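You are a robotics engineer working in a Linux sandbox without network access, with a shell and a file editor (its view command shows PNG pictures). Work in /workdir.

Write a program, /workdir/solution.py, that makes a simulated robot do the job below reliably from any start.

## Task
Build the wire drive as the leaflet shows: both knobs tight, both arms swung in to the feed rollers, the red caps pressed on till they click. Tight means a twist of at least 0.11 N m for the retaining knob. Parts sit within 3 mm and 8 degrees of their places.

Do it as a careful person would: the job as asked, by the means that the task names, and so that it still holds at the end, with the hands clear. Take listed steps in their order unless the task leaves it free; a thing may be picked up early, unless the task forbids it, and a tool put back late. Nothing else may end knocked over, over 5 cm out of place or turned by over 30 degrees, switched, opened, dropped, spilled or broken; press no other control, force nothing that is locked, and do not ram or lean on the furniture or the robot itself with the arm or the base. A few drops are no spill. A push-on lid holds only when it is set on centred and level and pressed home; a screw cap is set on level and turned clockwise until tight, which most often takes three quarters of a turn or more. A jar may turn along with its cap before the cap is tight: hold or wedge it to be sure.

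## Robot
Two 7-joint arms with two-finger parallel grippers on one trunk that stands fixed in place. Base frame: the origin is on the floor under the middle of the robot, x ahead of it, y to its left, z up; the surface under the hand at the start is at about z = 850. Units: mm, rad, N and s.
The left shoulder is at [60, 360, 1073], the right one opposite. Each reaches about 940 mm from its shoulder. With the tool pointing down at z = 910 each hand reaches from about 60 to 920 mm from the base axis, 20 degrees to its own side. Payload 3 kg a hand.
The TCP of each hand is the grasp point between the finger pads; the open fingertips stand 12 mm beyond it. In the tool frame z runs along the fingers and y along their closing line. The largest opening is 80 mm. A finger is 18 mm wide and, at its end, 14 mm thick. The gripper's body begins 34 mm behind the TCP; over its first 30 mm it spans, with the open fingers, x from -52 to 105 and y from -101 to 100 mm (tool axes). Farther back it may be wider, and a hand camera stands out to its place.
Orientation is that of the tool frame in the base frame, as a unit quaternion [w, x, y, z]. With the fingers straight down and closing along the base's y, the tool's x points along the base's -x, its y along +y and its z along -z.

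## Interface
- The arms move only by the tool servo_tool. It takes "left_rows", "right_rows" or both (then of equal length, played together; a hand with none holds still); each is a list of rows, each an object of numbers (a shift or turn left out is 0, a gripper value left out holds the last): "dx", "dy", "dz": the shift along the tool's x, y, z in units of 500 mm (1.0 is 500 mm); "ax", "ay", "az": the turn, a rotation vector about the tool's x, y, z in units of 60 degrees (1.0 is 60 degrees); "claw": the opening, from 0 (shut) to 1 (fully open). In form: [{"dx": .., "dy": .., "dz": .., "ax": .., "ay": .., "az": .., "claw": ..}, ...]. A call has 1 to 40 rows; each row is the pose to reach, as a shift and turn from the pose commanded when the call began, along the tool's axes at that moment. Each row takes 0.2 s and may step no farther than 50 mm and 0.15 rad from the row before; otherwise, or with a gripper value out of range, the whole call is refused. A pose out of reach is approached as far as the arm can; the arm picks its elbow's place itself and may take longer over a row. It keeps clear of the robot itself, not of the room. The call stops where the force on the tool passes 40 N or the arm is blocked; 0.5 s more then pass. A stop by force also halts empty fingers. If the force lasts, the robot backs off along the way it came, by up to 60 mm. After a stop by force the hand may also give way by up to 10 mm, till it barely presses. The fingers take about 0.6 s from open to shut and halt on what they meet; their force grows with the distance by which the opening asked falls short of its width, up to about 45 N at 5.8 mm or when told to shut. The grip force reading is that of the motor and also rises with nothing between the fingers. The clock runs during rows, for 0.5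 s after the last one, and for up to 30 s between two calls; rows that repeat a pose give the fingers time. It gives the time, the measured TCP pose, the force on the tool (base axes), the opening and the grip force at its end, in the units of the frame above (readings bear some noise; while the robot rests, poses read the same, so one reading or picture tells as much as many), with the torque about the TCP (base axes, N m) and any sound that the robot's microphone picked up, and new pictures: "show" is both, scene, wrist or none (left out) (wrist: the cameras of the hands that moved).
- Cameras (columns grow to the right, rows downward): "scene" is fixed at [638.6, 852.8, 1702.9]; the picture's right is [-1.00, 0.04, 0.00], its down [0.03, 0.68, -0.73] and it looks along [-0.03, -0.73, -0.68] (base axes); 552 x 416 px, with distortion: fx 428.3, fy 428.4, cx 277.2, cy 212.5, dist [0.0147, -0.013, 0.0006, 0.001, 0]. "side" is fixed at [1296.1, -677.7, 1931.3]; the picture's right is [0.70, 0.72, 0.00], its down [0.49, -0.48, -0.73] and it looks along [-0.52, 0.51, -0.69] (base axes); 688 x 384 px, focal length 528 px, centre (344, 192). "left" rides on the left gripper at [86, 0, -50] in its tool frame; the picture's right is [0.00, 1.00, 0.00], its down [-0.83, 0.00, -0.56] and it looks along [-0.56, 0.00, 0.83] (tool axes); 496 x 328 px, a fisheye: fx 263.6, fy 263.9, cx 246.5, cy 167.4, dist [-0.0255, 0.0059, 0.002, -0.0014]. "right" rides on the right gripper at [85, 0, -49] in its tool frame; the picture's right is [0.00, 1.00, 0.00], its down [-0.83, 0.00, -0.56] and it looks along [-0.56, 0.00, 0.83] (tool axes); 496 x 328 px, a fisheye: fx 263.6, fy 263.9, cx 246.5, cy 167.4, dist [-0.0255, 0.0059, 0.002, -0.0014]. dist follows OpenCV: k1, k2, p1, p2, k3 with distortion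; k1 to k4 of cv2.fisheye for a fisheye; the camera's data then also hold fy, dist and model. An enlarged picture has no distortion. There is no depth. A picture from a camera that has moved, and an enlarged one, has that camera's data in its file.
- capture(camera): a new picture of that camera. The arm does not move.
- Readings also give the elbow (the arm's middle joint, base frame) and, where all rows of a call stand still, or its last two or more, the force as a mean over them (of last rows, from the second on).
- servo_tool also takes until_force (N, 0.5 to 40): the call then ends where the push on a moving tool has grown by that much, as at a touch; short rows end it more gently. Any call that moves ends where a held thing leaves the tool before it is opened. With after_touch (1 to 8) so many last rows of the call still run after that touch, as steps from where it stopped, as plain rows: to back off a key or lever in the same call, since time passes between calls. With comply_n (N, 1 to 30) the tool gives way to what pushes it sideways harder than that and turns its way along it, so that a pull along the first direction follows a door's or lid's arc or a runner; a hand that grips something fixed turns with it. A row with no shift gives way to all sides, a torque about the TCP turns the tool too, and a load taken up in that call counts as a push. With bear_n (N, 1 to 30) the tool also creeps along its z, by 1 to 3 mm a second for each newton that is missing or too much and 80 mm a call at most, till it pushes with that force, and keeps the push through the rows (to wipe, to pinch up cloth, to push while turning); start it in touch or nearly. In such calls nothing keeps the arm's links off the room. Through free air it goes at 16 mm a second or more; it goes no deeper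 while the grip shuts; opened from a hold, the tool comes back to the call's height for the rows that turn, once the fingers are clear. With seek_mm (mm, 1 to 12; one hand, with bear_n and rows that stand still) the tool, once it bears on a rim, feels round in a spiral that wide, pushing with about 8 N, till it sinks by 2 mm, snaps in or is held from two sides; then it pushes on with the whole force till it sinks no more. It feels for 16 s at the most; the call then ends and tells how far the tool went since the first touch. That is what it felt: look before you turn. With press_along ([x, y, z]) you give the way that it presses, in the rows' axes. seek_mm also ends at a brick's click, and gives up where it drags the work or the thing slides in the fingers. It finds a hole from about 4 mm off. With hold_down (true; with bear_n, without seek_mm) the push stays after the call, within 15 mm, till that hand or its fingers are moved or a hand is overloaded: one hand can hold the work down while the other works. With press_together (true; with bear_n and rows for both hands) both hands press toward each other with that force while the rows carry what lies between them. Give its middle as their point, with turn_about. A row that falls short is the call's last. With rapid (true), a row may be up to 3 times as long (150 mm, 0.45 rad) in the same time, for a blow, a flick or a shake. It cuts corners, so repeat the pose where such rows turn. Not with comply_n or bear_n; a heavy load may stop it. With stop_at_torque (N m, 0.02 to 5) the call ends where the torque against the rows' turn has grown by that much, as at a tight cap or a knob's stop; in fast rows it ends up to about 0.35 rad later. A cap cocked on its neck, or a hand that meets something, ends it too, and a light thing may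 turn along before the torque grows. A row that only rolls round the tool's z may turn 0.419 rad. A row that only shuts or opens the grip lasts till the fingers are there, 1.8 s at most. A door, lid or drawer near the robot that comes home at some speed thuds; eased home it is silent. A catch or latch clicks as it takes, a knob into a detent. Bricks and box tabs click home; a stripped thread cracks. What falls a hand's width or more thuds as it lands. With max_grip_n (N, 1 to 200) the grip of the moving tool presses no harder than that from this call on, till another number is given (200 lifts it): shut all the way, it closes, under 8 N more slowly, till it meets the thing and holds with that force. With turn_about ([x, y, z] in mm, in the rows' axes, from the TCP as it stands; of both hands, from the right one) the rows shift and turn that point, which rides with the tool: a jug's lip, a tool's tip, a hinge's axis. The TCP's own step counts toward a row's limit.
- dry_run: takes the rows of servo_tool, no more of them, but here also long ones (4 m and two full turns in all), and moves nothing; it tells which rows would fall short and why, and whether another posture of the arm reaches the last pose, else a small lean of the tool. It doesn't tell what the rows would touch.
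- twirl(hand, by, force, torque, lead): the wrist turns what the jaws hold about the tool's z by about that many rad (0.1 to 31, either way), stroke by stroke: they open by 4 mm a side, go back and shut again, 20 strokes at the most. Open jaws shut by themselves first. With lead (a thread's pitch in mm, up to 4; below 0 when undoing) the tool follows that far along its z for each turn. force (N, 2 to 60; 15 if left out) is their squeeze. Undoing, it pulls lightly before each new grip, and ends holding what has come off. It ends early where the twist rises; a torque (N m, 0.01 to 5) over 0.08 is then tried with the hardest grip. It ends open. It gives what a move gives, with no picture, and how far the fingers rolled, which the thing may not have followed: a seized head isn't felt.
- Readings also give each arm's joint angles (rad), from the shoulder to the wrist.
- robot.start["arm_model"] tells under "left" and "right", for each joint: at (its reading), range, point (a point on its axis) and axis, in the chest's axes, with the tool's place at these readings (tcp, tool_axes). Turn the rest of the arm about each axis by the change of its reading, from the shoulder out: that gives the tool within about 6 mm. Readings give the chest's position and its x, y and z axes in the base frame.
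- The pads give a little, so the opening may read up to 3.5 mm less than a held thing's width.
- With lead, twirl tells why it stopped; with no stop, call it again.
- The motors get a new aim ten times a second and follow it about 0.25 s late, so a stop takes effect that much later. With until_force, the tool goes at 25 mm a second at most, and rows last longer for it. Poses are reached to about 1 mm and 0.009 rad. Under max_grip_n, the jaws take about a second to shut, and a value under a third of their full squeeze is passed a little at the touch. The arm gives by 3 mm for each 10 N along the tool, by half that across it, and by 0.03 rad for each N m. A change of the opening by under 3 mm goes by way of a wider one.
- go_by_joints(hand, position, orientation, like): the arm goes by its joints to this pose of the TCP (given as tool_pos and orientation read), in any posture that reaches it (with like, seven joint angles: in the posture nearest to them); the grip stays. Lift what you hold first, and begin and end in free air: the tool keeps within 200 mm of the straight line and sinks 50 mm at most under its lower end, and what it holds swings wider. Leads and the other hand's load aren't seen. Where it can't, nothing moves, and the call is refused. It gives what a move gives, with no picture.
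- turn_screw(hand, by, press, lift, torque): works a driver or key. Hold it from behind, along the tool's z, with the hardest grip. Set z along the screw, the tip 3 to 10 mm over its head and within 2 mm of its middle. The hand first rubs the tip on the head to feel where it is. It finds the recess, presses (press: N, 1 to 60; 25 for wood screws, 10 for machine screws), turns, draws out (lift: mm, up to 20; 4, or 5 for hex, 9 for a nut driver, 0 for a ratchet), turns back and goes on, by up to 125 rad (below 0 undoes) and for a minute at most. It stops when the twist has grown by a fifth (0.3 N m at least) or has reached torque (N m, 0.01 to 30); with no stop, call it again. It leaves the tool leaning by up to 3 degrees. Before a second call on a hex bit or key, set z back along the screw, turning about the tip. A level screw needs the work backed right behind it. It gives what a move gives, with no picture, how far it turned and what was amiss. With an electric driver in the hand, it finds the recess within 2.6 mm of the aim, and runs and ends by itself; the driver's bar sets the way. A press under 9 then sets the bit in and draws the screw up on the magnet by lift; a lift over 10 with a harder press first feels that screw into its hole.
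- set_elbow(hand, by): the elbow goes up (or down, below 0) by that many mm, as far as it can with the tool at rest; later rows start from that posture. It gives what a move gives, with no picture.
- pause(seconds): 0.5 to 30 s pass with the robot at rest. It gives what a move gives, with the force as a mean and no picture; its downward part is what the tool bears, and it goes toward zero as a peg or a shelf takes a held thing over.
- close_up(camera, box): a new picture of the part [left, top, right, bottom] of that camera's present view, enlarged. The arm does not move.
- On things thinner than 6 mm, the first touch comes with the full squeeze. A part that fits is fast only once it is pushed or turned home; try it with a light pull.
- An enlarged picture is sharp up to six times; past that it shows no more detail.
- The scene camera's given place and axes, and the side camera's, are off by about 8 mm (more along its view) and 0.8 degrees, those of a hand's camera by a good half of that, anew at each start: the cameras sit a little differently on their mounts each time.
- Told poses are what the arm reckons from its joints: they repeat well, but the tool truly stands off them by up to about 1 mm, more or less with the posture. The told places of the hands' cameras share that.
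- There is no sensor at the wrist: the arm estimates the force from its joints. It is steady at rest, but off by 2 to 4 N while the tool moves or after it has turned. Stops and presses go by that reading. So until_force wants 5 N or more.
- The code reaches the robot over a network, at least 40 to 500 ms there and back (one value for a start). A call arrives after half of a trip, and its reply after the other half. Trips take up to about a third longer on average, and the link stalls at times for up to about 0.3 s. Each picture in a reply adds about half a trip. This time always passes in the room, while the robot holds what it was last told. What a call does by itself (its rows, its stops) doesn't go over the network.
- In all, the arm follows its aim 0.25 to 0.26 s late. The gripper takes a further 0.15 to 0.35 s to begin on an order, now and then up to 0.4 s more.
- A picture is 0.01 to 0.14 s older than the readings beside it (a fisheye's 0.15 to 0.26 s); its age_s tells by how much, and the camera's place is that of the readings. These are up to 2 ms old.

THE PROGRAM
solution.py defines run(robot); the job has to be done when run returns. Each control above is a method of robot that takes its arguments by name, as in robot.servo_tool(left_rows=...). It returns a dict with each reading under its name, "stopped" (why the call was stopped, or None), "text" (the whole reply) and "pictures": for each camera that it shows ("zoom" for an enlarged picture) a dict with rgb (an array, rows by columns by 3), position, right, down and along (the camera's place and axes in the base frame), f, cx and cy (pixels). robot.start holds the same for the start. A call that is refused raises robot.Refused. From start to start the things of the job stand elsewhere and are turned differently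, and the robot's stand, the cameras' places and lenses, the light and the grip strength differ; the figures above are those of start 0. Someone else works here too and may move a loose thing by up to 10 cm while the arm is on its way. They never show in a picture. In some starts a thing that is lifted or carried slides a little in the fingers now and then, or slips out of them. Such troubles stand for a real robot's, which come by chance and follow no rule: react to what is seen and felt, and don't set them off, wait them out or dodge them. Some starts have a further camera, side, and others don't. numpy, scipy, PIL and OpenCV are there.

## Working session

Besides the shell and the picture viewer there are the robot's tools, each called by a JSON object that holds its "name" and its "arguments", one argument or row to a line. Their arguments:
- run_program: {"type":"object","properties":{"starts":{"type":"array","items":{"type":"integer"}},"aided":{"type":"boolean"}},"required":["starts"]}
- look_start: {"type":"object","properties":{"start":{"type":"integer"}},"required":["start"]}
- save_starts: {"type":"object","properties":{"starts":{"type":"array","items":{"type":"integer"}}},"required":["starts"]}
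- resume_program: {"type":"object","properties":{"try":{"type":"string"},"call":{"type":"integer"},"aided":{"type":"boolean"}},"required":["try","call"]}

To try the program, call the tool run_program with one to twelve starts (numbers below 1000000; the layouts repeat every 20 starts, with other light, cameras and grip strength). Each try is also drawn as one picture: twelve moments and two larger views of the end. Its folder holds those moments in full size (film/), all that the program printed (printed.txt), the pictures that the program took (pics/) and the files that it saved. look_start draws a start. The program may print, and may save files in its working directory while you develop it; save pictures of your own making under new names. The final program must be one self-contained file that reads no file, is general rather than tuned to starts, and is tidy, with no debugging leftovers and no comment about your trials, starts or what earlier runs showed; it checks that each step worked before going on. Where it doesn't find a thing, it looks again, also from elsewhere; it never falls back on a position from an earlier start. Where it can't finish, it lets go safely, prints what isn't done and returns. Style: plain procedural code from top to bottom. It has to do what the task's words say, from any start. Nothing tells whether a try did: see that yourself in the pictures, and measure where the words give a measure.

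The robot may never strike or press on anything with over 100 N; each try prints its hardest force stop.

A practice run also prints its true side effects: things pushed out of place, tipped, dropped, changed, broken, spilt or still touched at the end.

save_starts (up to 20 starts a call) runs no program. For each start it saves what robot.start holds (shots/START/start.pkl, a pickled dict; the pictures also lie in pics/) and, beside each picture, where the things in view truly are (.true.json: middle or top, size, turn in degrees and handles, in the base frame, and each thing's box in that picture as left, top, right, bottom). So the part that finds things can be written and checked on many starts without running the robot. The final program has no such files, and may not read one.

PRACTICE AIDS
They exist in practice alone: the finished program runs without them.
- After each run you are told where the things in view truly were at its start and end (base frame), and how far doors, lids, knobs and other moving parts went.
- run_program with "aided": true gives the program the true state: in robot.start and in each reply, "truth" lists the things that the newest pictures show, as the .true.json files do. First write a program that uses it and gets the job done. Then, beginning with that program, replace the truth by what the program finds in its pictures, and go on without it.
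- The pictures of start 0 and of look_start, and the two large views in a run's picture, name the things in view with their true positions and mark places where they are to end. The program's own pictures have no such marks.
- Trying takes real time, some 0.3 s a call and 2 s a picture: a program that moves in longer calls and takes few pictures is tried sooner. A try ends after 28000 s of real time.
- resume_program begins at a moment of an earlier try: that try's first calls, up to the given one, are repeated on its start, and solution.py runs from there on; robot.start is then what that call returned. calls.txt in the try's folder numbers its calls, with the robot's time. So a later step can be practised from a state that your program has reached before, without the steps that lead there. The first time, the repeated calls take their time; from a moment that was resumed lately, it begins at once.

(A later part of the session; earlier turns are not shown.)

```bash
cd /workdir && ls && wc -l src/* dev/*
```

```text
dev
m.png
m1.png
m2.png
pics
runs
shots
solution.py
src
start0
   14 src/00_head.py
   78 src/10_math.py
  118 src/20_shapes.py
  109 src/30_things.py
  115 src/40_fit.py
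  172 src/50_robot.py
   22 dev/a.py
   17 dev/b.py
    4 dev/build.py
   32 dev/geo.py
   17 dev/hooks.py
   20 dev/lib.py
   18 dev/mk.py
   15 dev/mont.py
   16 dev/show.py
   18 dev/t_calib.py
   15 dev/truth_all.py
   64 dev/x_base.py
  864 total
```

```bash
cd /workdir && cat src/00_head.py src/10_math.py src/20_shapes.py src/30_things.py
```

```text
"""Builds the wire drive of the leaflet.

The hand cameras are calibrated on the housing. Each part is then found by its edges, picked up, turned the right
way up if need be, measured in the fingers, put on its pins and checked. Lengths are in mm, angles in degrees.
"""
import itertools

import cv2
import numpy as np
from scipy import ndimage
from scipy.optimize import least_squares
from scipy.spatial.transform import Rotation


# ---------------------------------------------------------------- poses

def rot(vector):
    return cv2.Rodrigues(np.asarray(vector, float))[0]


def rotvec(matrix):
    return Rotation.from_matrix(matrix).as_rotvec()


def rx(degrees):
    return rot([np.radians(degrees), 0, 0])


def ry(degrees):
    return rot([0, np.radians(degrees), 0])


def rz(degrees):
    return rot([0, 0, np.radians(degrees)])


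def unit(v):
    v = np.asarray(v, float)
    return v / np.maximum(np.linalg.norm(v, axis=-1, keepdims=True), 1e-9)


def norm(v):
    return float(np.linalg.norm(v))


def frame(place=(0, 0, 0), axes=None):
    """A pose as a 4 x 4 matrix."""
    T = np.eye(4)
    T[:3, 3] = place
    if axes is not None:
        T[:3, :3] = axes
    return T


def inv(T):
    return frame(-T[:3, :3].T @ T[:3, 3], T[:3, :3].T)


def apply(T, points):
    return np.asarray(points, float) @ T[:3, :3].T + T[:3, 3]


def shifted(T, by):
    return frame(by) @ T


def turned(T, axes, about=None):
    """The pose T turned by a rotation of the outer frame about a point (its own origin if none)."""
    about = T[:3, 3] if about is None else np.asarray(about, float)
    return frame(about - axes @ about, axes) @ T


def angle(a, b):
    return float(np.degrees(np.arccos(np.clip(unit(a) @ unit(b), -1, 1))))


def heading(v):
    return float(np.degrees(np.arctan2(v[1], v[0])))


def wrap(degrees, period=360.0):
    return (degrees + period / 2) % period - period / 2


def swing(a, b):
    """The least rotation that takes direction a to direction b."""
    axis = np.cross(a, b)
    if norm(axis) < 1e-9:
        axis = np.cross(a, [0.6, 0.8, 0.01])
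    return rot(unit(axis) * np.radians(angle(a, b)))


# ---------------------------------------------------------------- shapes
# A shape is a list of solids (for hiding and for clearance) and a table of edge samples with the columns
# point, tangent, the normals of the two faces that meet there, length, and 1 if it shows only in outline.

def edge_rows(a, b, n1, n2, step, smooth=0.0):
    a, b = np.asarray(a, float), np.asarray(b, float)
    n = max(1, round(norm(b - a) / step))
    return [np.r_[a + (b - a) * (i + 0.5) / n, unit(b - a), n1, n2, norm(b - a) / n, smooth] for i in range(n)]


def placed(rows, T):
    rows = np.array(rows)
    rows[:, :3] = apply(T, rows[:, :3])
    for i in (3, 6, 9):
        rows[:, i:i + 3] = rows[:, i:i + 3] @ T[:3, :3].T
    return rows


def lathe(profile, T=np.eye(4), step=1.5, hidden=()):
    """Edges of a body of revolution; its (radius, z) profile runs outward below and inward on top."""
    profile = np.array(profile, float)
    way = unit(np.diff(profile, axis=0))
    normals = np.c_[way[:, 1], -way[:, 0]]
    rows = []
    for i in range(1, len(profile) - 1):
        r, z = profile[i]
        n = max(12, round(2 * np.pi * r / step))
        for a in np.arange(n) * 2 * np.pi / n if i not in hidden else []:
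            c, s = np.cos(a), np.sin(a)
            faces = [(q * c, q * s, w) for q, w in normals[i - 1:i + 1]]
            rows.append(np.r_[r * c, r * s, z, -s, c, 0, faces[0], faces[1], 2 * np.pi * r / n, 0])
    for (r0, z0), (r1, z1), (q, w) in zip(profile, profile[1:], normals):
        if q > 0.5 and z1 - z0 > 1.9:
            for a in np.arange(48) * np.pi / 24:
                c, s = np.cos(a), np.sin(a)
                faces = [(q * np.cos(a + d), q * np.sin(a + d), w) for d in (-np.pi / 48, np.pi / 48)]
                rows += edge_rows([r0 * c, r0 * s, z0], [r1 * c, r1 * s, z1], *faces, 1.5 * step, 1.0)
    return placed(rows, T)


def prism(outline, z0, z1, step=1.5, posts=None):
    """Edges of an upright prism on an anticlockwise outline; posts picks the corners with upright edges."""
    outline = np.array(outline, float)
    way = unit(np.roll(outline, -1, 0) - outline)
    normals = np.c_[way[:, 1], -way[:, 0], np.zeros(len(way))]
    rows = []
    for i, (a, b) in enumerate(zip(outline, np.roll(outline, -1, 0))):
        rows += edge_rows([*a, z1], [*b, z1], normals[i], [0, 0, 1], step)
        rows += edge_rows([*a, z0], [*b, z0], normals[i], [0, 0, -1], step)
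        if posts is None or posts(i):
            rows += edge_rows([*a, z0], [*a, z1], normals[i - 1], normals[i], step if posts is None else 3 * step)
    return np.array(rows)


def block(lo, hi, step=1.5):
    return prism([(lo[0], lo[1]), (hi[0], lo[1]), (hi[0], hi[1]), (lo[0], hi[1])], lo[2], hi[2], step)


def seam(x, y, z):
    """A level line round a block of these half widths."""
    corners = [(-x, -y, z), (x, -y, z), (x, y, z), (-x, y, z)]
    normals = [(0, -1, 0), (1, 0, 0), (0, 1, 0), (-1, 0, 0)]
    return np.array([r for i, n in enumerate(normals) for r in edge_rows(corners[i], corners[(i + 1) % 4], n, n, 1.5)])


def ring(radius, centre, normal):
    """A circle on a face: the mouth of a hole or a mark."""
    rows = lathe([(radius + 1, 0), (radius, 0), (radius - 1, 0)], frame(centre, swing([0, 0, 1], normal)), 1.2)
    return rows


def teeth(count, root, tip, z0, z1, root_half, tip_half):
    outline = []
    for k in range(count):
        for r, y in ((root, -root_half), (tip, -tip_half), (tip, tip_half), (root, root_half)):
            outline.append((rz(360 * k / count) @ [r, y, 0])[:2])
    return prism(outline, z0, z1, 2.0, lambda i: i % 4 in (1, 2))


def cylinder(radius, z0, z1, T=np.eye(4)):
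    return True, inv(T @ frame([0, 0, (z0 + z1) / 2])), np.array([radius, radius, (z1 - z0) / 2])


def box(lo, hi, T=np.eye(4)):
    return False, inv(T @ frame(np.add(lo, hi) / 2)), np.subtract(hi, lo) / 2.0


def moved(solids, T):
    back = inv(T)
    return [(is_round, into @ back, half) for is_round, into, half in solids]


def distance(solids, points):
    """Distance of each point from the nearest solid, below 0 inside it."""
    best = np.full(len(points), 1e3)
    for is_round, into, half in solids:
        p = np.abs(apply(into, points))
        d = np.c_[np.hypot(p[:, 0], p[:, 1]) - half[0], p[:, 2] - half[2]] if is_round else p - half
        best = np.minimum(best, np.linalg.norm(np.maximum(d, 0), axis=1) + np.minimum(d.max(1), 0))
    return best


def hidden_by(solids, points, eye, shrink):
    """Which points have a solid, made smaller by shrink, between them and the eye."""
    hidden = np.zeros(len(points), bool)
    for is_round, into, half in solids:
        p, half = apply(into, points), half - shrink
        d = apply(into, eye) - p
        d[np.abs(d) < 1e-9] = 1e-9
        near, far = -p / d - half / np.abs(d), -p / d + half / np.abs(d)
        if is_round:
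            a, b = d[:, 0] ** 2 + d[:, 1] ** 2, p[:, 0] * d[:, 0] + p[:, 1] * d[:, 1]
            reach = np.sqrt(np.maximum(b * b - a * (p[:, 0] ** 2 + p[:, 1] ** 2 - half[0] ** 2), 0))
            near[:, :2], far[:, :2] = ((-b - reach) / a)[:, None], ((-b + reach) / a)[:, None]
        hidden |= np.maximum(near.max(1), 0) < np.minimum(far.min(1), 1)
    return hidden


# ---------------------------------------------------------------- the things of the job
# A part's frame has its origin in the middle of its foot, z up. The housing's has it in the middle of the plate's top.

def make_shape(edges, solids, rough=None, **more):
    edges = np.vstack(edges)
    return dict(edges=edges, rough=edges if rough is None else np.vstack(rough), solids=solids, **more)


def stud(x, y, radius, height, bevel):
    return lathe([(radius + 1, 0), (radius, 0), (radius, height - bevel), (radius - bevel, height), (0, height)],
                 frame([x, y, 0]), 1.0, hidden=(1,))


def drum(radius, z0, z1, T=np.eye(4)):
    return lathe([(0, z0), (radius, z0), (radius, z1), (0, z1)], T, 2.0)


def make_housing():
    edges = [block([-69.5, -119.5, -7.3], [69.5, 119.5, -0.7], 12.0), block([-11.8, -111.8, 0], [11.8, -86.2, 26.8], 6.0)]
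    rough = [block([-70, -120, -8], [70, 120, 0], 6.0), block([-12, -112, 0], [12, -86, 27], 4.0)]
    solids = [box([-70, -120, -8], [70, 120, 0]), box([-62, -112, -50], [62, 112, -8]), box([-12, -112, 0], [12, -86, 27]),
              cylinder(17, 60, 96, frame([0, 50, -28], ry(90)))]
    for x, y in itertools.product((-60, 60), (-110, 110)):
        edges.append(lathe([(5, 0), (4.2, 0), (4.2, 0.5), (0, 0.5)], frame([x, y, 0]), 0.8))
        rough.append(ring(4.2, [x, y, 0], [0, 0, 1]))
    for pin in [(-35.9, 0, 5, 18, 1.2), (42, 82, 4, 31, 1.2), (42, -82, 4, 31, 1.2),
                *((x, y, 2.5, 12, 0.9) for x in (-7, 7) for y in (0, 88))]:
        edges.append(stud(*pin))
        solids.append(cylinder(pin[2], 0, pin[3], frame([pin[0], pin[1], 0])))
    for y in (-36, 36):
        T = frame([-19, y, 0])
        edges.append(lathe([(6, 0), (5, 0), (5, 20.6), (4, 21.6), (3.95, 29.5), (3, 30.5), (0, 30.5)], T, 1.0, hidden=(1,)))
        solids += [cylinder(5, 0, 21, T), cylinder(4, 21, 30.5, T)]
    wire = frame([0, 0, 16], rx(-90))
    edges += [lathe([(0, -86), (4, -86), (4, -63), (2, -61), (0, -61)], wire, hidden=(1,)),
              lathe([(0, -134), (10, -134), (10, -112), (0, -112)], wire, hidden=(1, 2))]
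    rough += edges[-2:]
    solids += [cylinder(4, -86, -61, wire), cylinder(10, -134, -112, wire)]
    return make_shape(edges, solids, rough)


def make_guide(x, tube):
    edges = [block([-x + 0.15, -12.85, 0.1], [x - 0.15, 12.85, 29.9]), seam(x, 13, 12.9), ring(1.6, [-x, 0, 16], [-1, 0, 0]),
             *(ring(2.9, [0, y, 0], [0, 0, -1]) for y in (-7, 7))]
    solids = [box([-x, -13, 0], [x, 13, 30])]
    if tube:
        wire = frame([0, 0, 16], ry(90))
        edges.append(lathe([(5, x), (4, x), (4, 26), (2, 28), (0, 28)], wire))
        solids.append(cylinder(4, x, 27, wire))
    else:
        edges.append(ring(1.6, [x, 0, 16], [1, 0, 0]))
    return make_shape(edges, solids, height=30, period=360 if tube else 180, colour='blue' if tube else 'brass')


def make_pinion():
    rest = [lathe([(11, 10), (10, 10), (10, 19.4), (9.4, 20), (5.85, 20), (5.25, 19.4), (5.25, 10)]),
            ring(5.25, [0, 0, 0], [0, 0, -1])]
    return make_shape([teeth(25, 17.25, 20.2, 0, 10, 1.36, 0.64)] + rest, [cylinder(18.4, 0, 10), cylinder(10, 10, 20)],
                      [drum(19, 0, 10)] + rest, height=20, period=360 / 25, radius=20.2, colour='pale')


def make_gear():
    rest = [ring(5.23, [0, 0, 10], [0, 0, 1]), ring(5.23, [0, 0, 0], [0, 0, -1])]
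    return make_shape([teeth(28, 19.35, 22.2, 0, 10, 1.35, 0.63)] + rest, [cylinder(20.5, 0, 10)],
                      [drum(21, 0, 10)] + rest, height=10, period=360 / 28, radius=22.2, two_faced=True, colour='grey')


def wheel(z, T=np.eye(4)):
    return lathe([(0, z), (17.9, z), (18.5, z + 0.6), (18.5, z + 5), (17.5, z + 6), (18.5, z + 7), (18.5, z + 11.4),
                  (17.9, z + 12), (0, z + 12)], T, hidden=(4,))


def make_roller():
    rest = [ring(5.25, [0, 0, 12], [0, 0, 1]), ring(5.25, [0, 0, 0], [0, 0, -1])]
    return make_shape([wheel(0)] + rest, [cylinder(18.4, 0, 12)], [drum(18.4, 0.2, 11.8)] + rest,
                      height=12, period=0, radius=18.5, two_faced=True, colour='grey')


def make_knob():
    edges = lathe([(4.35, 8), (4.35, 0.6), (4.95, 0), (8.4, 0), (9, 0.6), (9, 5), (13.5, 5), (14, 5.5), (14, 10.5), (13.5, 11),
                   (14, 11.5), (14, 17.5), (13.5, 18), (0, 18)], step=1.2, hidden=(9,))
    rough = lathe([(4.6, 8), (4.6, 0), (8.8, 0), (8.8, 5), (13.9, 5), (13.9, 11), (13.9, 18), (0, 18)])
    return make_shape([edges], [cylinder(8.9, 0, 5), cylinder(13.9, 5, 18)], [rough], height=18, period=0, radius=14,
                      colour='grey')


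def make_arm():
    end = frame([ARM_LENGTH, 0, 0])
    rest = [lathe([(4.25, 8), (4.25, 0), (10.9, 0), (10.9, 22), (4.25, 22), (4.25, 8)]), block([0, -8.9, 0.1], [ARM_LENGTH, 8.9, 8.4]),
            lathe([(6, 22), (5, 22), (5, 23.4), (0, 23.4)], end)]
    solids = [cylinder(11, 0, 22), box([0, -9, 0], [ARM_LENGTH, 9, 8.5]), cylinder(18.4, 10, 22, end), cylinder(9, 0, 10, end),
              cylinder(5, 22, 23.5, end)]
    return make_shape([wheel(10, end)] + rest, solids, [drum(18.4, 10, 22, end)] + rest, height=22, period=360, colour='green')


def make_cap():
    edges = lathe([(4.2, 8), (4.2, 0), (9.9, 0), (10, 8.3), (10, 14), (8, 16), (0, 16)], step=1.2)
    return make_shape([edges], [cylinder(9.9, 0, 14.4), cylinder(8.4, 14, 16)], height=16, period=0, radius=10, colour='red')


ARM_LENGTH = 51.45
PLATE_HEIGHT = 50.0
BOARD_SIZE = np.array([200.0, 260.0, 16.0])
HOUSING = make_housing()
BOARD = make_shape([block([-99.5, -129.5, 0], [99.5, 129.5, 15.5], 6.0)], [box([-100, -130, 0], [100, 130, 16])])
SHAPES = {'inlet guide': make_guide(10, True), 'middle guide': make_guide(8, False), 'pinion': make_pinion(),
          'gear': make_gear(), 'roller': make_roller(), 'knob': make_knob(), 'arm': make_arm(), 'cap': make_cap()}
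```

```bash
cd /workdir && cat src/40_fit.py src/50_robot.py dev/hooks.py dev/lib.py dev/build.py dev/t_calib.py dev/a.py
```

```text
# ---------------------------------------------------------------- fitting shapes to pictures

def project(pic, points):
    """Pixels and depths of points in an enlarged picture."""
    v = (points - pic['cam'][:3, 3]) @ pic['cam'][:3, :3]
    depth = np.maximum(v[..., 2], 1.0)
    return v[..., :2] / depth[..., None] * pic['f'] + pic['mid'], depth


def back_project(pic, pixel, z):
    """Where the ray through a pixel meets the level z."""
    ray = pic['cam'][:3, :3] @ np.r_[(np.asarray(pixel) - pic['mid']) / pic['f'], 1]
    return pic['cam'][:3, 3] + ray * (z - pic['cam'][2, 3]) / ray[2]


def gradients(pic, blur):
    """The colour gradient's tensor (xx, xy, yy) at a blur, in units of the picture's faintest clear edge."""
    blur = 2 ** (round(2 * np.log2(max(blur, 0.7))) / 2)
    if blur not in pic['cache']:
        soft = cv2.GaussianBlur(pic['rgb'].astype(np.float32), (0, 0), blur)
        gx, gy = (cv2.Sobel(soft, -1, a, 1 - a, scale=1 / 8) for a in (1, 0))
        tensor = np.dstack([(gx * gx).mean(2), (gx * gy).mean(2), (gy * gy).mean(2)])
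        noise = np.sqrt(np.percentile((tensor[..., 0] + tensor[..., 2])[::3, ::3], 35))
        pic['cache'][blur] = tensor / np.float32(2.0 * noise + 1.0 / np.hypot(blur, 1.0)) ** 2
    return pic['cache'][blur]


def sample(image, pixels):
    pixels = pixels.astype(np.float32)
    return cv2.remap(image, pixels[..., 0], pixels[..., 1], cv2.INTER_LINEAR, borderMode=cv2.BORDER_REPLICATE)


def in_view(shape, T, pic, edges='edges'):
    """The edge samples that a picture should show: points, pixels, depths, normals in the picture, weights."""
    rows, eye = shape[edges], apply(inv(T), pic['cam'][:3, 3])
    to_eye = unit(eye - rows[:, :3])
    a, b = (to_eye * rows[:, 6:9]).sum(1), (to_eye * rows[:, 9:12]).sum(1)
    outline = a * b <= 0
    keep = outline | ((rows[:, 13] == 0) & (np.maximum(a, b) > 0.1))
    keep[keep] = ~hidden_by(shape['solids'], rows[keep, :3], eye, shape.get('shrink', 0.6))
    rows, outline = rows[keep], outline[keep]
    points = apply(T, rows[:, :3])
    pixels, depth = project(pic, points)
    along = project(pic, points + 0.1 * rows[:, 3:6] @ T[:3, :3].T)[0] - pixels
    weight = rows[:, 12] * np.minimum(np.linalg.norm(along, axis=1) * depth / pic['f'] / 0.1, 1)
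    weight *= np.where(outline, 1.0, 0.7)
    keep = (pixels > 3).all(1) & (pixels < np.array(pic['rgb'].shape[1::-1]) - 4).all(1)
    keep &= ~hidden_by(pic['screens'], points, pic['cam'][:3, 3], -0.5)
    normals = unit(along)[:, ::-1] * [1, -1]
    return points[keep], pixels[keep], depth[keep], normals[keep], weight[keep]


def find_edges(pic, pixels, normals, reach, blur):
    """For each sample the offset (px) of the likeliest edge along its normal, and how clear that edge is (0 to 1)."""
    step = max(0.5, reach / 12)
    offsets = np.arange(-np.ceil(reach / step) - 1, np.ceil(reach / step) + 2) * step
    tensor = sample(gradients(pic, blur), pixels[:, None] + offsets[None, :, None] * normals[:, None])
    nx, ny = normals[:, :1], normals[:, 1:]
    across = tensor[..., 0] * nx * nx + 2 * tensor[..., 1] * nx * ny + tensor[..., 2] * ny * ny
    lengthwise = tensor[..., 0] + tensor[..., 2] - across
    clear = np.maximum(across - 3 * lengthwise, 0) / (across + 1.0)
    strength = np.sqrt(np.maximum(across, 1e-9))
    left, mid, right = strength[:, :-2], strength[:, 1:-1], strength[:, 2:]
    merit = ((mid > left) & (mid >= right)) * clear[:, 1:-1]
    best = np.argmax(merit * mid ** 0.25 * np.exp(-1.2 * (offsets[1:-1] / reach) ** 2), axis=1)
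    i = np.arange(len(best))
    left, mid, right = left[i, best], mid[i, best], right[i, best]
    fine = np.clip(0.5 * (right - left) / np.maximum(2 * mid - left - right, 1e-6), -0.5, 0.5)
    return offsets[best + 1] + fine * step, merit[i, best]


def match(shape, T, pic, reach, edges='edges'):
    """Compares a posed shape with a picture within reach (mm).

    Gives the points, the way (in space) in which each moves across its edge, its miss (mm), how clear and how
    near its edge is, and the length that it stands for."""
    points, pixels, depth, normals, weight = in_view(shape, T, pic, edges)
    if len(points) < 5:
        return np.zeros((0, 3)), np.zeros((0, 3)), np.zeros(0), np.zeros(0), np.zeros(0)
    per_mm = pic['f'] / np.median(depth)
    reach = max(reach * per_mm, 1.6)
    offset, clear = find_edges(pic, pixels, normals, reach, reach / 3.5)
    slope = -((pixels - pic['mid']) * normals).sum(1) / pic['f']
    across = np.c_[normals, slope] @ pic['cam'][:3, :3].T
    return points, across, offset * depth / pic['f'], clear / (1 + (offset / (0.5 * reach)) ** 4), weight


def fit(shape, T, pics, reaches, prior=None, edges='edges'):
    """Moves a pose until the shape's edges lie on those of the pictures.

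    prior is a pose and a 6 x 6 weight on the shift and turn away from it, both in the base's axes."""
    for reach in reaches:
        stiff, pull = np.diag([0.02] * 3 + [6.0] * 3) / reach ** 2, np.zeros(6)
        for pic in pics:
            points, across, miss, good, weight = match(shape, T, pic, reach, edges)
            J = np.c_[across, np.cross(points - T[:3, 3], across)]
            w = 0.2 * weight * good / (0.25 * reach) ** 2
            stiff, pull = stiff + J.T @ (J * w[:, None]), pull + J.T @ (w * miss)
        if prior is not None:
            stiff = stiff + prior[1]
            pull = pull + prior[1] @ np.r_[prior[0][:3, 3] - T[:3, 3], rotvec(prior[0][:3, :3] @ T[:3, :3].T)]
        change = np.linalg.solve(stiff, pull)
        T = frame(T[:3, 3] + change[:3], rot(change[3:]) @ T[:3, :3])
    return T


def rate(shape, T, pics, reach=0.5, edges='edges'):
    """The share of the expected edges that the pictures show, and their length (mm)."""
    found = total = 0.0
    for pic in pics:
        good, weight = match(shape, T, pic, reach, edges)[3:]
        found, total = found + float(good @ weight), total + float(weight.sum())
    return found / max(total, 1.0), total


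# ---------------------------------------------------------------- the robot

DOWN = np.diag([-1.0, 1.0, -1.0])
SIDE = {'left': 1, 'right': -1}
OTHER = {'left': 'right', 'right': 'left'}
bot = {}


class Trouble(Exception):
    """A step did not work out; the caller may look again and retry."""


def camera_frame(picture):
    axes = np.array([picture['right'], picture['down'], picture['along']], float).T
    return frame(picture['position'], Rotation.from_matrix(axes).as_matrix())


def connect(robot):
    bot.update(robot=robot, reading=robot.start, lens={}, mount={}, error={})
    for hand in SIDE:
        bot['lens'][hand] = robot.start['pictures'][hand]
        bot['mount'][hand] = inv(tool(hand)) @ camera_frame(robot.start['pictures'][hand])
        bot['error'][hand] = np.eye(4)


def call(name, **arguments):
    try:
        reply = getattr(bot['robot'], name)(**arguments)
    except bot['robot'].Refused as refusal:
        raise Trouble(f'{name} was refused: {refusal}')
    if 'left_tool_pos' in reply:
        bot['reading'] = reply
    return reply


def tool(hand):
    w, x, y, z = bot['reading'][hand + '_orientation']
    return frame(bot['reading'][hand + '_tool_pos'], Rotation.from_quat([x, y, z, w]).as_matrix())


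def gap(hand):
    return bot['reading'][hand + '_finger_gap']


def force(hand):
    return np.array(bot['reading'][hand + '_contact_force'])


def joints(hand):
    return np.array(bot['reading'][hand + '_joint angles'])


def shoulder(hand):
    return np.add(bot['reading']['chest position'], bot['robot'].start['arm_model'][hand]['point'][0])


def forward(hand, angles):
    """The tool's pose at these joint angles, and each joint's axis and place."""
    model = bot['robot'].start['arm_model'][hand]
    R, t = np.eye(3), np.array(bot['reading']['chest position'], float)
    axes, places = [], []
    for axis, point, turn in zip(np.array(model['axis']), np.array(model['point']), angles - model['at']):
        axes.append(R @ axis)
        places.append(R @ point + t)
        R = R @ rot(axis * turn)
        t = places[-1] - R @ point
    return frame(R @ model['tcp'] + t, R @ np.array(model['tool_axes']).T), np.array(axes), np.array(places)


def solve(hand, goal):
    """Joint angles with the elbow up that put the tool at goal with room to spare, or None."""
    low, high = np.array(bot['robot'].start['arm_model'][hand]['range']).T
    low, high = low + [0.1, 0.1, 0.1, 0.5, 0.1, 0.15, 0.12], high - 0.12
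    if norm(goal[:3, 3] - 207 * goal[:3, 2] - shoulder(hand)) > 810:
        return None
    angles = np.array([0, 0, 0, 1.8, 0, 1.3, 0.0])
    for step in range(30):
        T, axes, places = forward(hand, angles)
        if step < 3:
            level = goal[:3, 0] @ swing(T[:3, 2], goal[:3, 2]) @ T[:3, :2]
            angles[6] += np.arctan2(level[1], level[0]) * np.sign(axes[6] @ T[:3, 2])
            T, axes, places = forward(hand, angles)
        miss = np.r_[goal[:3, 3] - T[:3, 3], 300 * cv2.Rodrigues(goal[:3, :3] @ T[:3, :3].T)[0].ravel()]
        if norm(miss) < 1.5:
            middle = (low[6] + high[6]) / 2
            angles[6] = middle + wrap(angles[6] - middle, 2 * np.pi)
            return angles if low[6] < angles[6] < high[6] else None
        J = np.vstack([np.cross(axes, T[:3, 3] - places).T, 300 * axes.T]) * [1, 1, 0.5, 1, 1, 1, 1]
        change = J.T @ np.linalg.solve(J @ J.T + 400 * np.eye(6), miss * min(1, 250 / norm(miss)))
        angles += change * [1, 1, 0.5, 1, 1, 1, 1]
        angles[:6] = np.clip(angles[:6], low[:6], high[:6])
    return None


def split_turn(hand, goal):
    """The lean (a rotation vector) and the roll about the tool (rad) that lead to goal within the wrist's range."""
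    now = tool(hand)[:3, :3]
    lean = swing(now[:, 2], goal[:3, 2])
    level = goal[:3, 0] @ lean @ now[:, :2]
    roll = np.arctan2(level[1], level[0])
    angles = solve(hand, goal) if abs(roll) > 0.8 else None
    if angles is not None:
        wanted = (angles[6] - joints(hand)[6]) * np.sign(forward(hand, angles)[1][6] @ goal[:3, 2])
        roll = wanted + wrap(roll - wanted, 2 * np.pi)
    return rotvec(lean), roll


def path(hand, goal, speed):
    """Poses, one for each row, on a straight line to goal; speed is in mm a second."""
    start = tool(hand)
    lean, roll = split_turn(hand, goal)
    shift = goal[:3, 3] - start[:3, 3]
    count = int(np.ceil(max(norm(shift) / (0.2 * speed), np.hypot(norm(lean), roll) / min(0.135, speed / 500), 1)))
    steps = np.ones(count) if count < 2 else np.r_[0.5, np.ones(count - 1), 0.45, 0.15]
    return [frame(start[:3, 3] + s * shift, rot(s * lean) @ start[:3, :3] @ rot([0, 0, s * roll]))
            for s in np.cumsum(steps) / steps.sum()]


def play(hand, poses, opening=None, **options):
    """Takes the tool through poses, in as many calls as that needs; ends at a stop."""
    for first in range(0, len(poses), 22 if len(poses) > 26 else 26):
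        back, rows = inv(tool(hand)), []
        for pose in poses[first:first + (22 if len(poses) > 26 else 26)]:
            step = back @ pose
            numbers = np.r_[step[:3, 3] / 500, rotvec(step[:3, :3]) / np.radians(60)]
            rows.append(dict(zip(('dx', 'dy', 'dz', 'ax', 'ay', 'az'), map(float, numbers))))
            if opening is not None:
                rows[-1]['claw'] = float(np.clip(opening / 80, 0, 1))
        reply = call('servo_tool', **{hand + '_rows': rows}, **options)
        if reply['stopped']:
            break
    return reply


def go(hand, goal, speed=220, opening=None, **options):
    """A straight move through free air, with time at its end to come to rest."""
    reply = play(hand, path(hand, goal, speed) + [goal], opening, **options)
    miss = inv(goal) @ tool(hand)
    if reply['stopped'] or norm(miss[:3, 3]) > 6 or norm(rotvec(miss[:3, :3])) > 0.07:
        raise Trouble(f'the {hand} hand did not get there: {reply["stopped"] or "it fell short"}')
    return reply


def camera(hand):
    return tool(hand) @ bot['mount'][hand] @ bot['error'][hand]


def aimed(hand, point, away, yaw, tilt, above=5.0):
    """The tool's pose, turned by yaw and tilted by tilt, whose camera has point that far away and so many degrees
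    above the middle of its picture. With a tilt of 34 the camera looks straight down."""
    axes = rz(yaw) @ ry(tilt) @ DOWN
    mount = bot['mount'][hand]
    ray = axes @ mount[:3, :3] @ rx(above)[:, 2]
    return frame(np.asarray(point, float) - away * ray - axes @ mount[:3, 3], axes)


def zoom(hand, point, radius):
    """An enlarged picture of a ball of that radius (mm) about a point."""
    lens = bot['lens'][hand]
    v = apply(inv(camera(hand)), point)
    off = np.arctan2(np.hypot(v[0], v[1]), v[2])
    bent = off * (1 + np.polyval(list(lens['dist'])[::-1] + [0], off ** 2))
    middle = lens['f'] * bent * unit(v[:2]) + [lens['cx'], lens['cy']]
    half = max(lens['f'] * np.arctan(radius / norm(v)), 20)
    size = np.array(lens['rgb'].shape[1::-1])
    corners = np.r_[np.clip(middle - half, 0, size - 30), np.clip(middle + half, 30, size)]
    picture = call('close_up', camera=hand, box=[int(round(c)) for c in corners])['pictures']['zoom']
    told = camera_frame(picture)
    return dict(rgb=np.asarray(picture['rgb']), told=told, cam=told @ bot['error'][hand], f=picture['f'],
                mid=np.array([picture['cx'], picture['cy']]) - 0.5, cache={}, screens=[], hand=hand)


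# ---- development hooks (not part of the final program)
import pickle, time, traceback
LOG=[]; TRUTH=[]; T0=time.time()
np.set_printoptions(precision=2,suppress=True,linewidth=200)
_call=call
def call(name,**k):
    r=_call(name,**k)
    for t in r.get('truth') or []:
        if 'size' in t and 'centre' in t and not any(u['name']==t['name'] and norm(np.subtract(u['centre'],t['centre']))<3 for u in TRUTH): TRUTH.append(t)
    bot['truth']=r.get('truth'); bot['calls']=bot.get('calls',0)+1
    return r
_zoom=zoom
def zoom(hand,point,radius,*a,**k):
    p=_zoom(hand,point,radius,*a,**k); p.update(tag=bot.get('tag',''),truth=bot['truth'],tool=tool(hand),gap=gap(hand),point=np.array(point),radius=radius,call=bot['calls'])
    LOG.append(p); return p
def save(**more):
    pickle.dump([{k:({} if k=='cache' else v) for k,v in p.items()} for p in LOG]+[dict(things=TRUTH,start=bot['robot'].start,mount=bot['mount'],error=bot['error'],tag='end',**more)],open('log.pkl','wb'))
import sys,glob,pickle,time
import numpy as np, cv2
from scipy.spatial.transform import Rotation
from scipy.optimize import least_squares
from scipy import ndimage
for _f in sorted(glob.glob('/workdir/src/[0-9]*.py')): exec(compile(open(_f).read(),_f,'exec'))
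sys.path.insert(0,'/workdir/dev')
from show import load,sheet
def mkpic(p,delta=np.eye(4)):
    M=Rotation.from_matrix(np.array([p['right'],p['down'],p['along']]).T).as_matrix()
    told=frame(p['position'],M)
    return dict(rgb=p['rgb'],told=told,cam=told@delta,f=p['f'],mid=np.array([p['cx'],p['cy']])-0.5,cache={},screens=[],hand=p.get('hand'))
def draw(pic,items,reach=0.5,scale=1,edges='edges'):
    im=cv2.resize(pic['rgb'],None,fx=scale,fy=scale,interpolation=cv2.INTER_CUBIC) if scale!=1 else pic['rgb'].copy()
    for shape,T in items:
        pts,across,miss,good,w=match(shape,T,pic,reach,edges)
        for u,g in zip(project(pic,pts)[0],good):
            u=(u+.5)*scale-.5
            cv2.circle(im,(int(round(u[0]*8)),int(round(u[1]*8))),8,(0,255,0) if g>.5 else (255,0,255),-1,cv2.LINE_AA,3)
    return im
import sys,glob
parts=sorted(glob.glob('/workdir/src/[0-9]*.py'))+['/workdir/dev/'+a for a in sys.argv[1:]]
s=''.join(open(p).read() for p in parts).rstrip()+'\n'
compile(s,'solution.py','exec'); open('/workdir/solution.py','w').write(s); print(len(s.splitlines()),'lines')
def run(robot):
    connect(robot)
    go('right',frame([420,-380,1180],DOWN))
    go('left',aimed('left',[610,15,900],380,0,12)); bot['tag']='first'; zoom('left',[610,15,900],230)
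    H=[t for t in TRUTH if 'housing' in t['name']][0]['centre']; H=np.array([H[0]-13,H[1]+7,900.])
    for h in SIDE:
        s=SIDE[h]; az=heading(H-shoulder(h)); bot['tag']='H'
        for yaw,tilt,lean,d in [(90,5,0,235),(90,5,25,235),(0,-18,0,220),(0,10,0,235),(-90,5,0,235),(-90,5,25,235),(-180,5,0,235),(-180,34,0,235)]:
            T=aimed(h,H,d,az+s*yaw,tilt); T=turned(T,rz(az)@ry(-lean)@rz(-az),H)
            q=solve(h,T)
            if q is None: print(h,'no',yaw,tilt,lean); continue
            try: go(h,T)
            except Trouble as e: print(e)
            p=zoom(h,H,140); p['view']=(yaw,tilt,lean)
            print(h,yaw,tilt,lean,'miss',tool(h)[:3,3]-T[:3,3],'pic',(p['told']@inv(bot['mount'][h]))[:3,3]-tool(h)[:3,3],q,joints(h))
        go(h,frame([420,380*s,1180],DOWN))
    print(call('dry_run',left_rows=[dict(dx=-1.0),dict(dx=-.2,az=2.9)])['text'])
    save()
from geo import *
def calib(pics,H0,tilt=True):
    obs=[]
    for pic in pics:
        T=fit(HOUSING,H0,[pic],[10,8,6,4,3,2],edges='rough'); T=fit(HOUSING,T,[pic],[1.5,1,1,.7,.7,.7])
        pts,ac,miss,good,w=match(HOUSING,T,pic,.7)
        C=inv(pic['cam']); obs.append((pic,apply(inv(T),pts),apply(C,pts),ac@C[:3,:3].T,miss,np.sqrt(good*w/np.sum(good*w)),T))
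    def res(x):
        D=frame(x[:3],rot(x[3:6])); H=frame(H0[:3,3]+x[6:9],rot([*(x[9:11] if tilt else [0,0]),x[11]])); out=[]
        for pic,loc,pc,ac,miss,w,T in obs: out.append(w*(((apply(inv(pic['told']@D)@H,loc)-pc)*ac).sum(1)-miss))
        return np.concatenate(out+[x[:3]*.01,x[3:6]*1,x[9:11]*100])
    r=least_squares(res,np.zeros(12),x_scale=[1]*3+[.005]*3+[1]*3+[.005]*3); x=r.x
    print('mount',x[:3],np.degrees(x[3:6]),'H',H0[:3,3]+x[6:9],np.degrees(x[9:]),'rms',np.sqrt(2*r.cost/len(obs)).round(2))
    D=frame(x[:3],rot(x[3:6]))
    print('    ',*[((o[0]['told']@D@inv(o[0]['cam'])@o[6])[:3,3]-H0[:3,3]-x[6:9]) for o in obs],[round(rate(HOUSING,o[6],[o[0]])[0],2) for o in obs])
    return obs
L=load('004'); calib([mkpic(p) for p in L[::4]],frame([562,17,900]))
for run in ('006_start21','006_start26','006_start31','006_start32'):
    L=load(run); H=[t for t in L[-1]['things'] if 'housing' in t['name']][0]['centre']
    for h in('left','right'):
        o=calib([mkpic(p) for p in L if p['tag']=='H' and p['hand']==h],frame([H[0]-13,H[1]+7,900]))
sheet([draw(a[0],[(HOUSING,a[6])]) for a in o],4)
```

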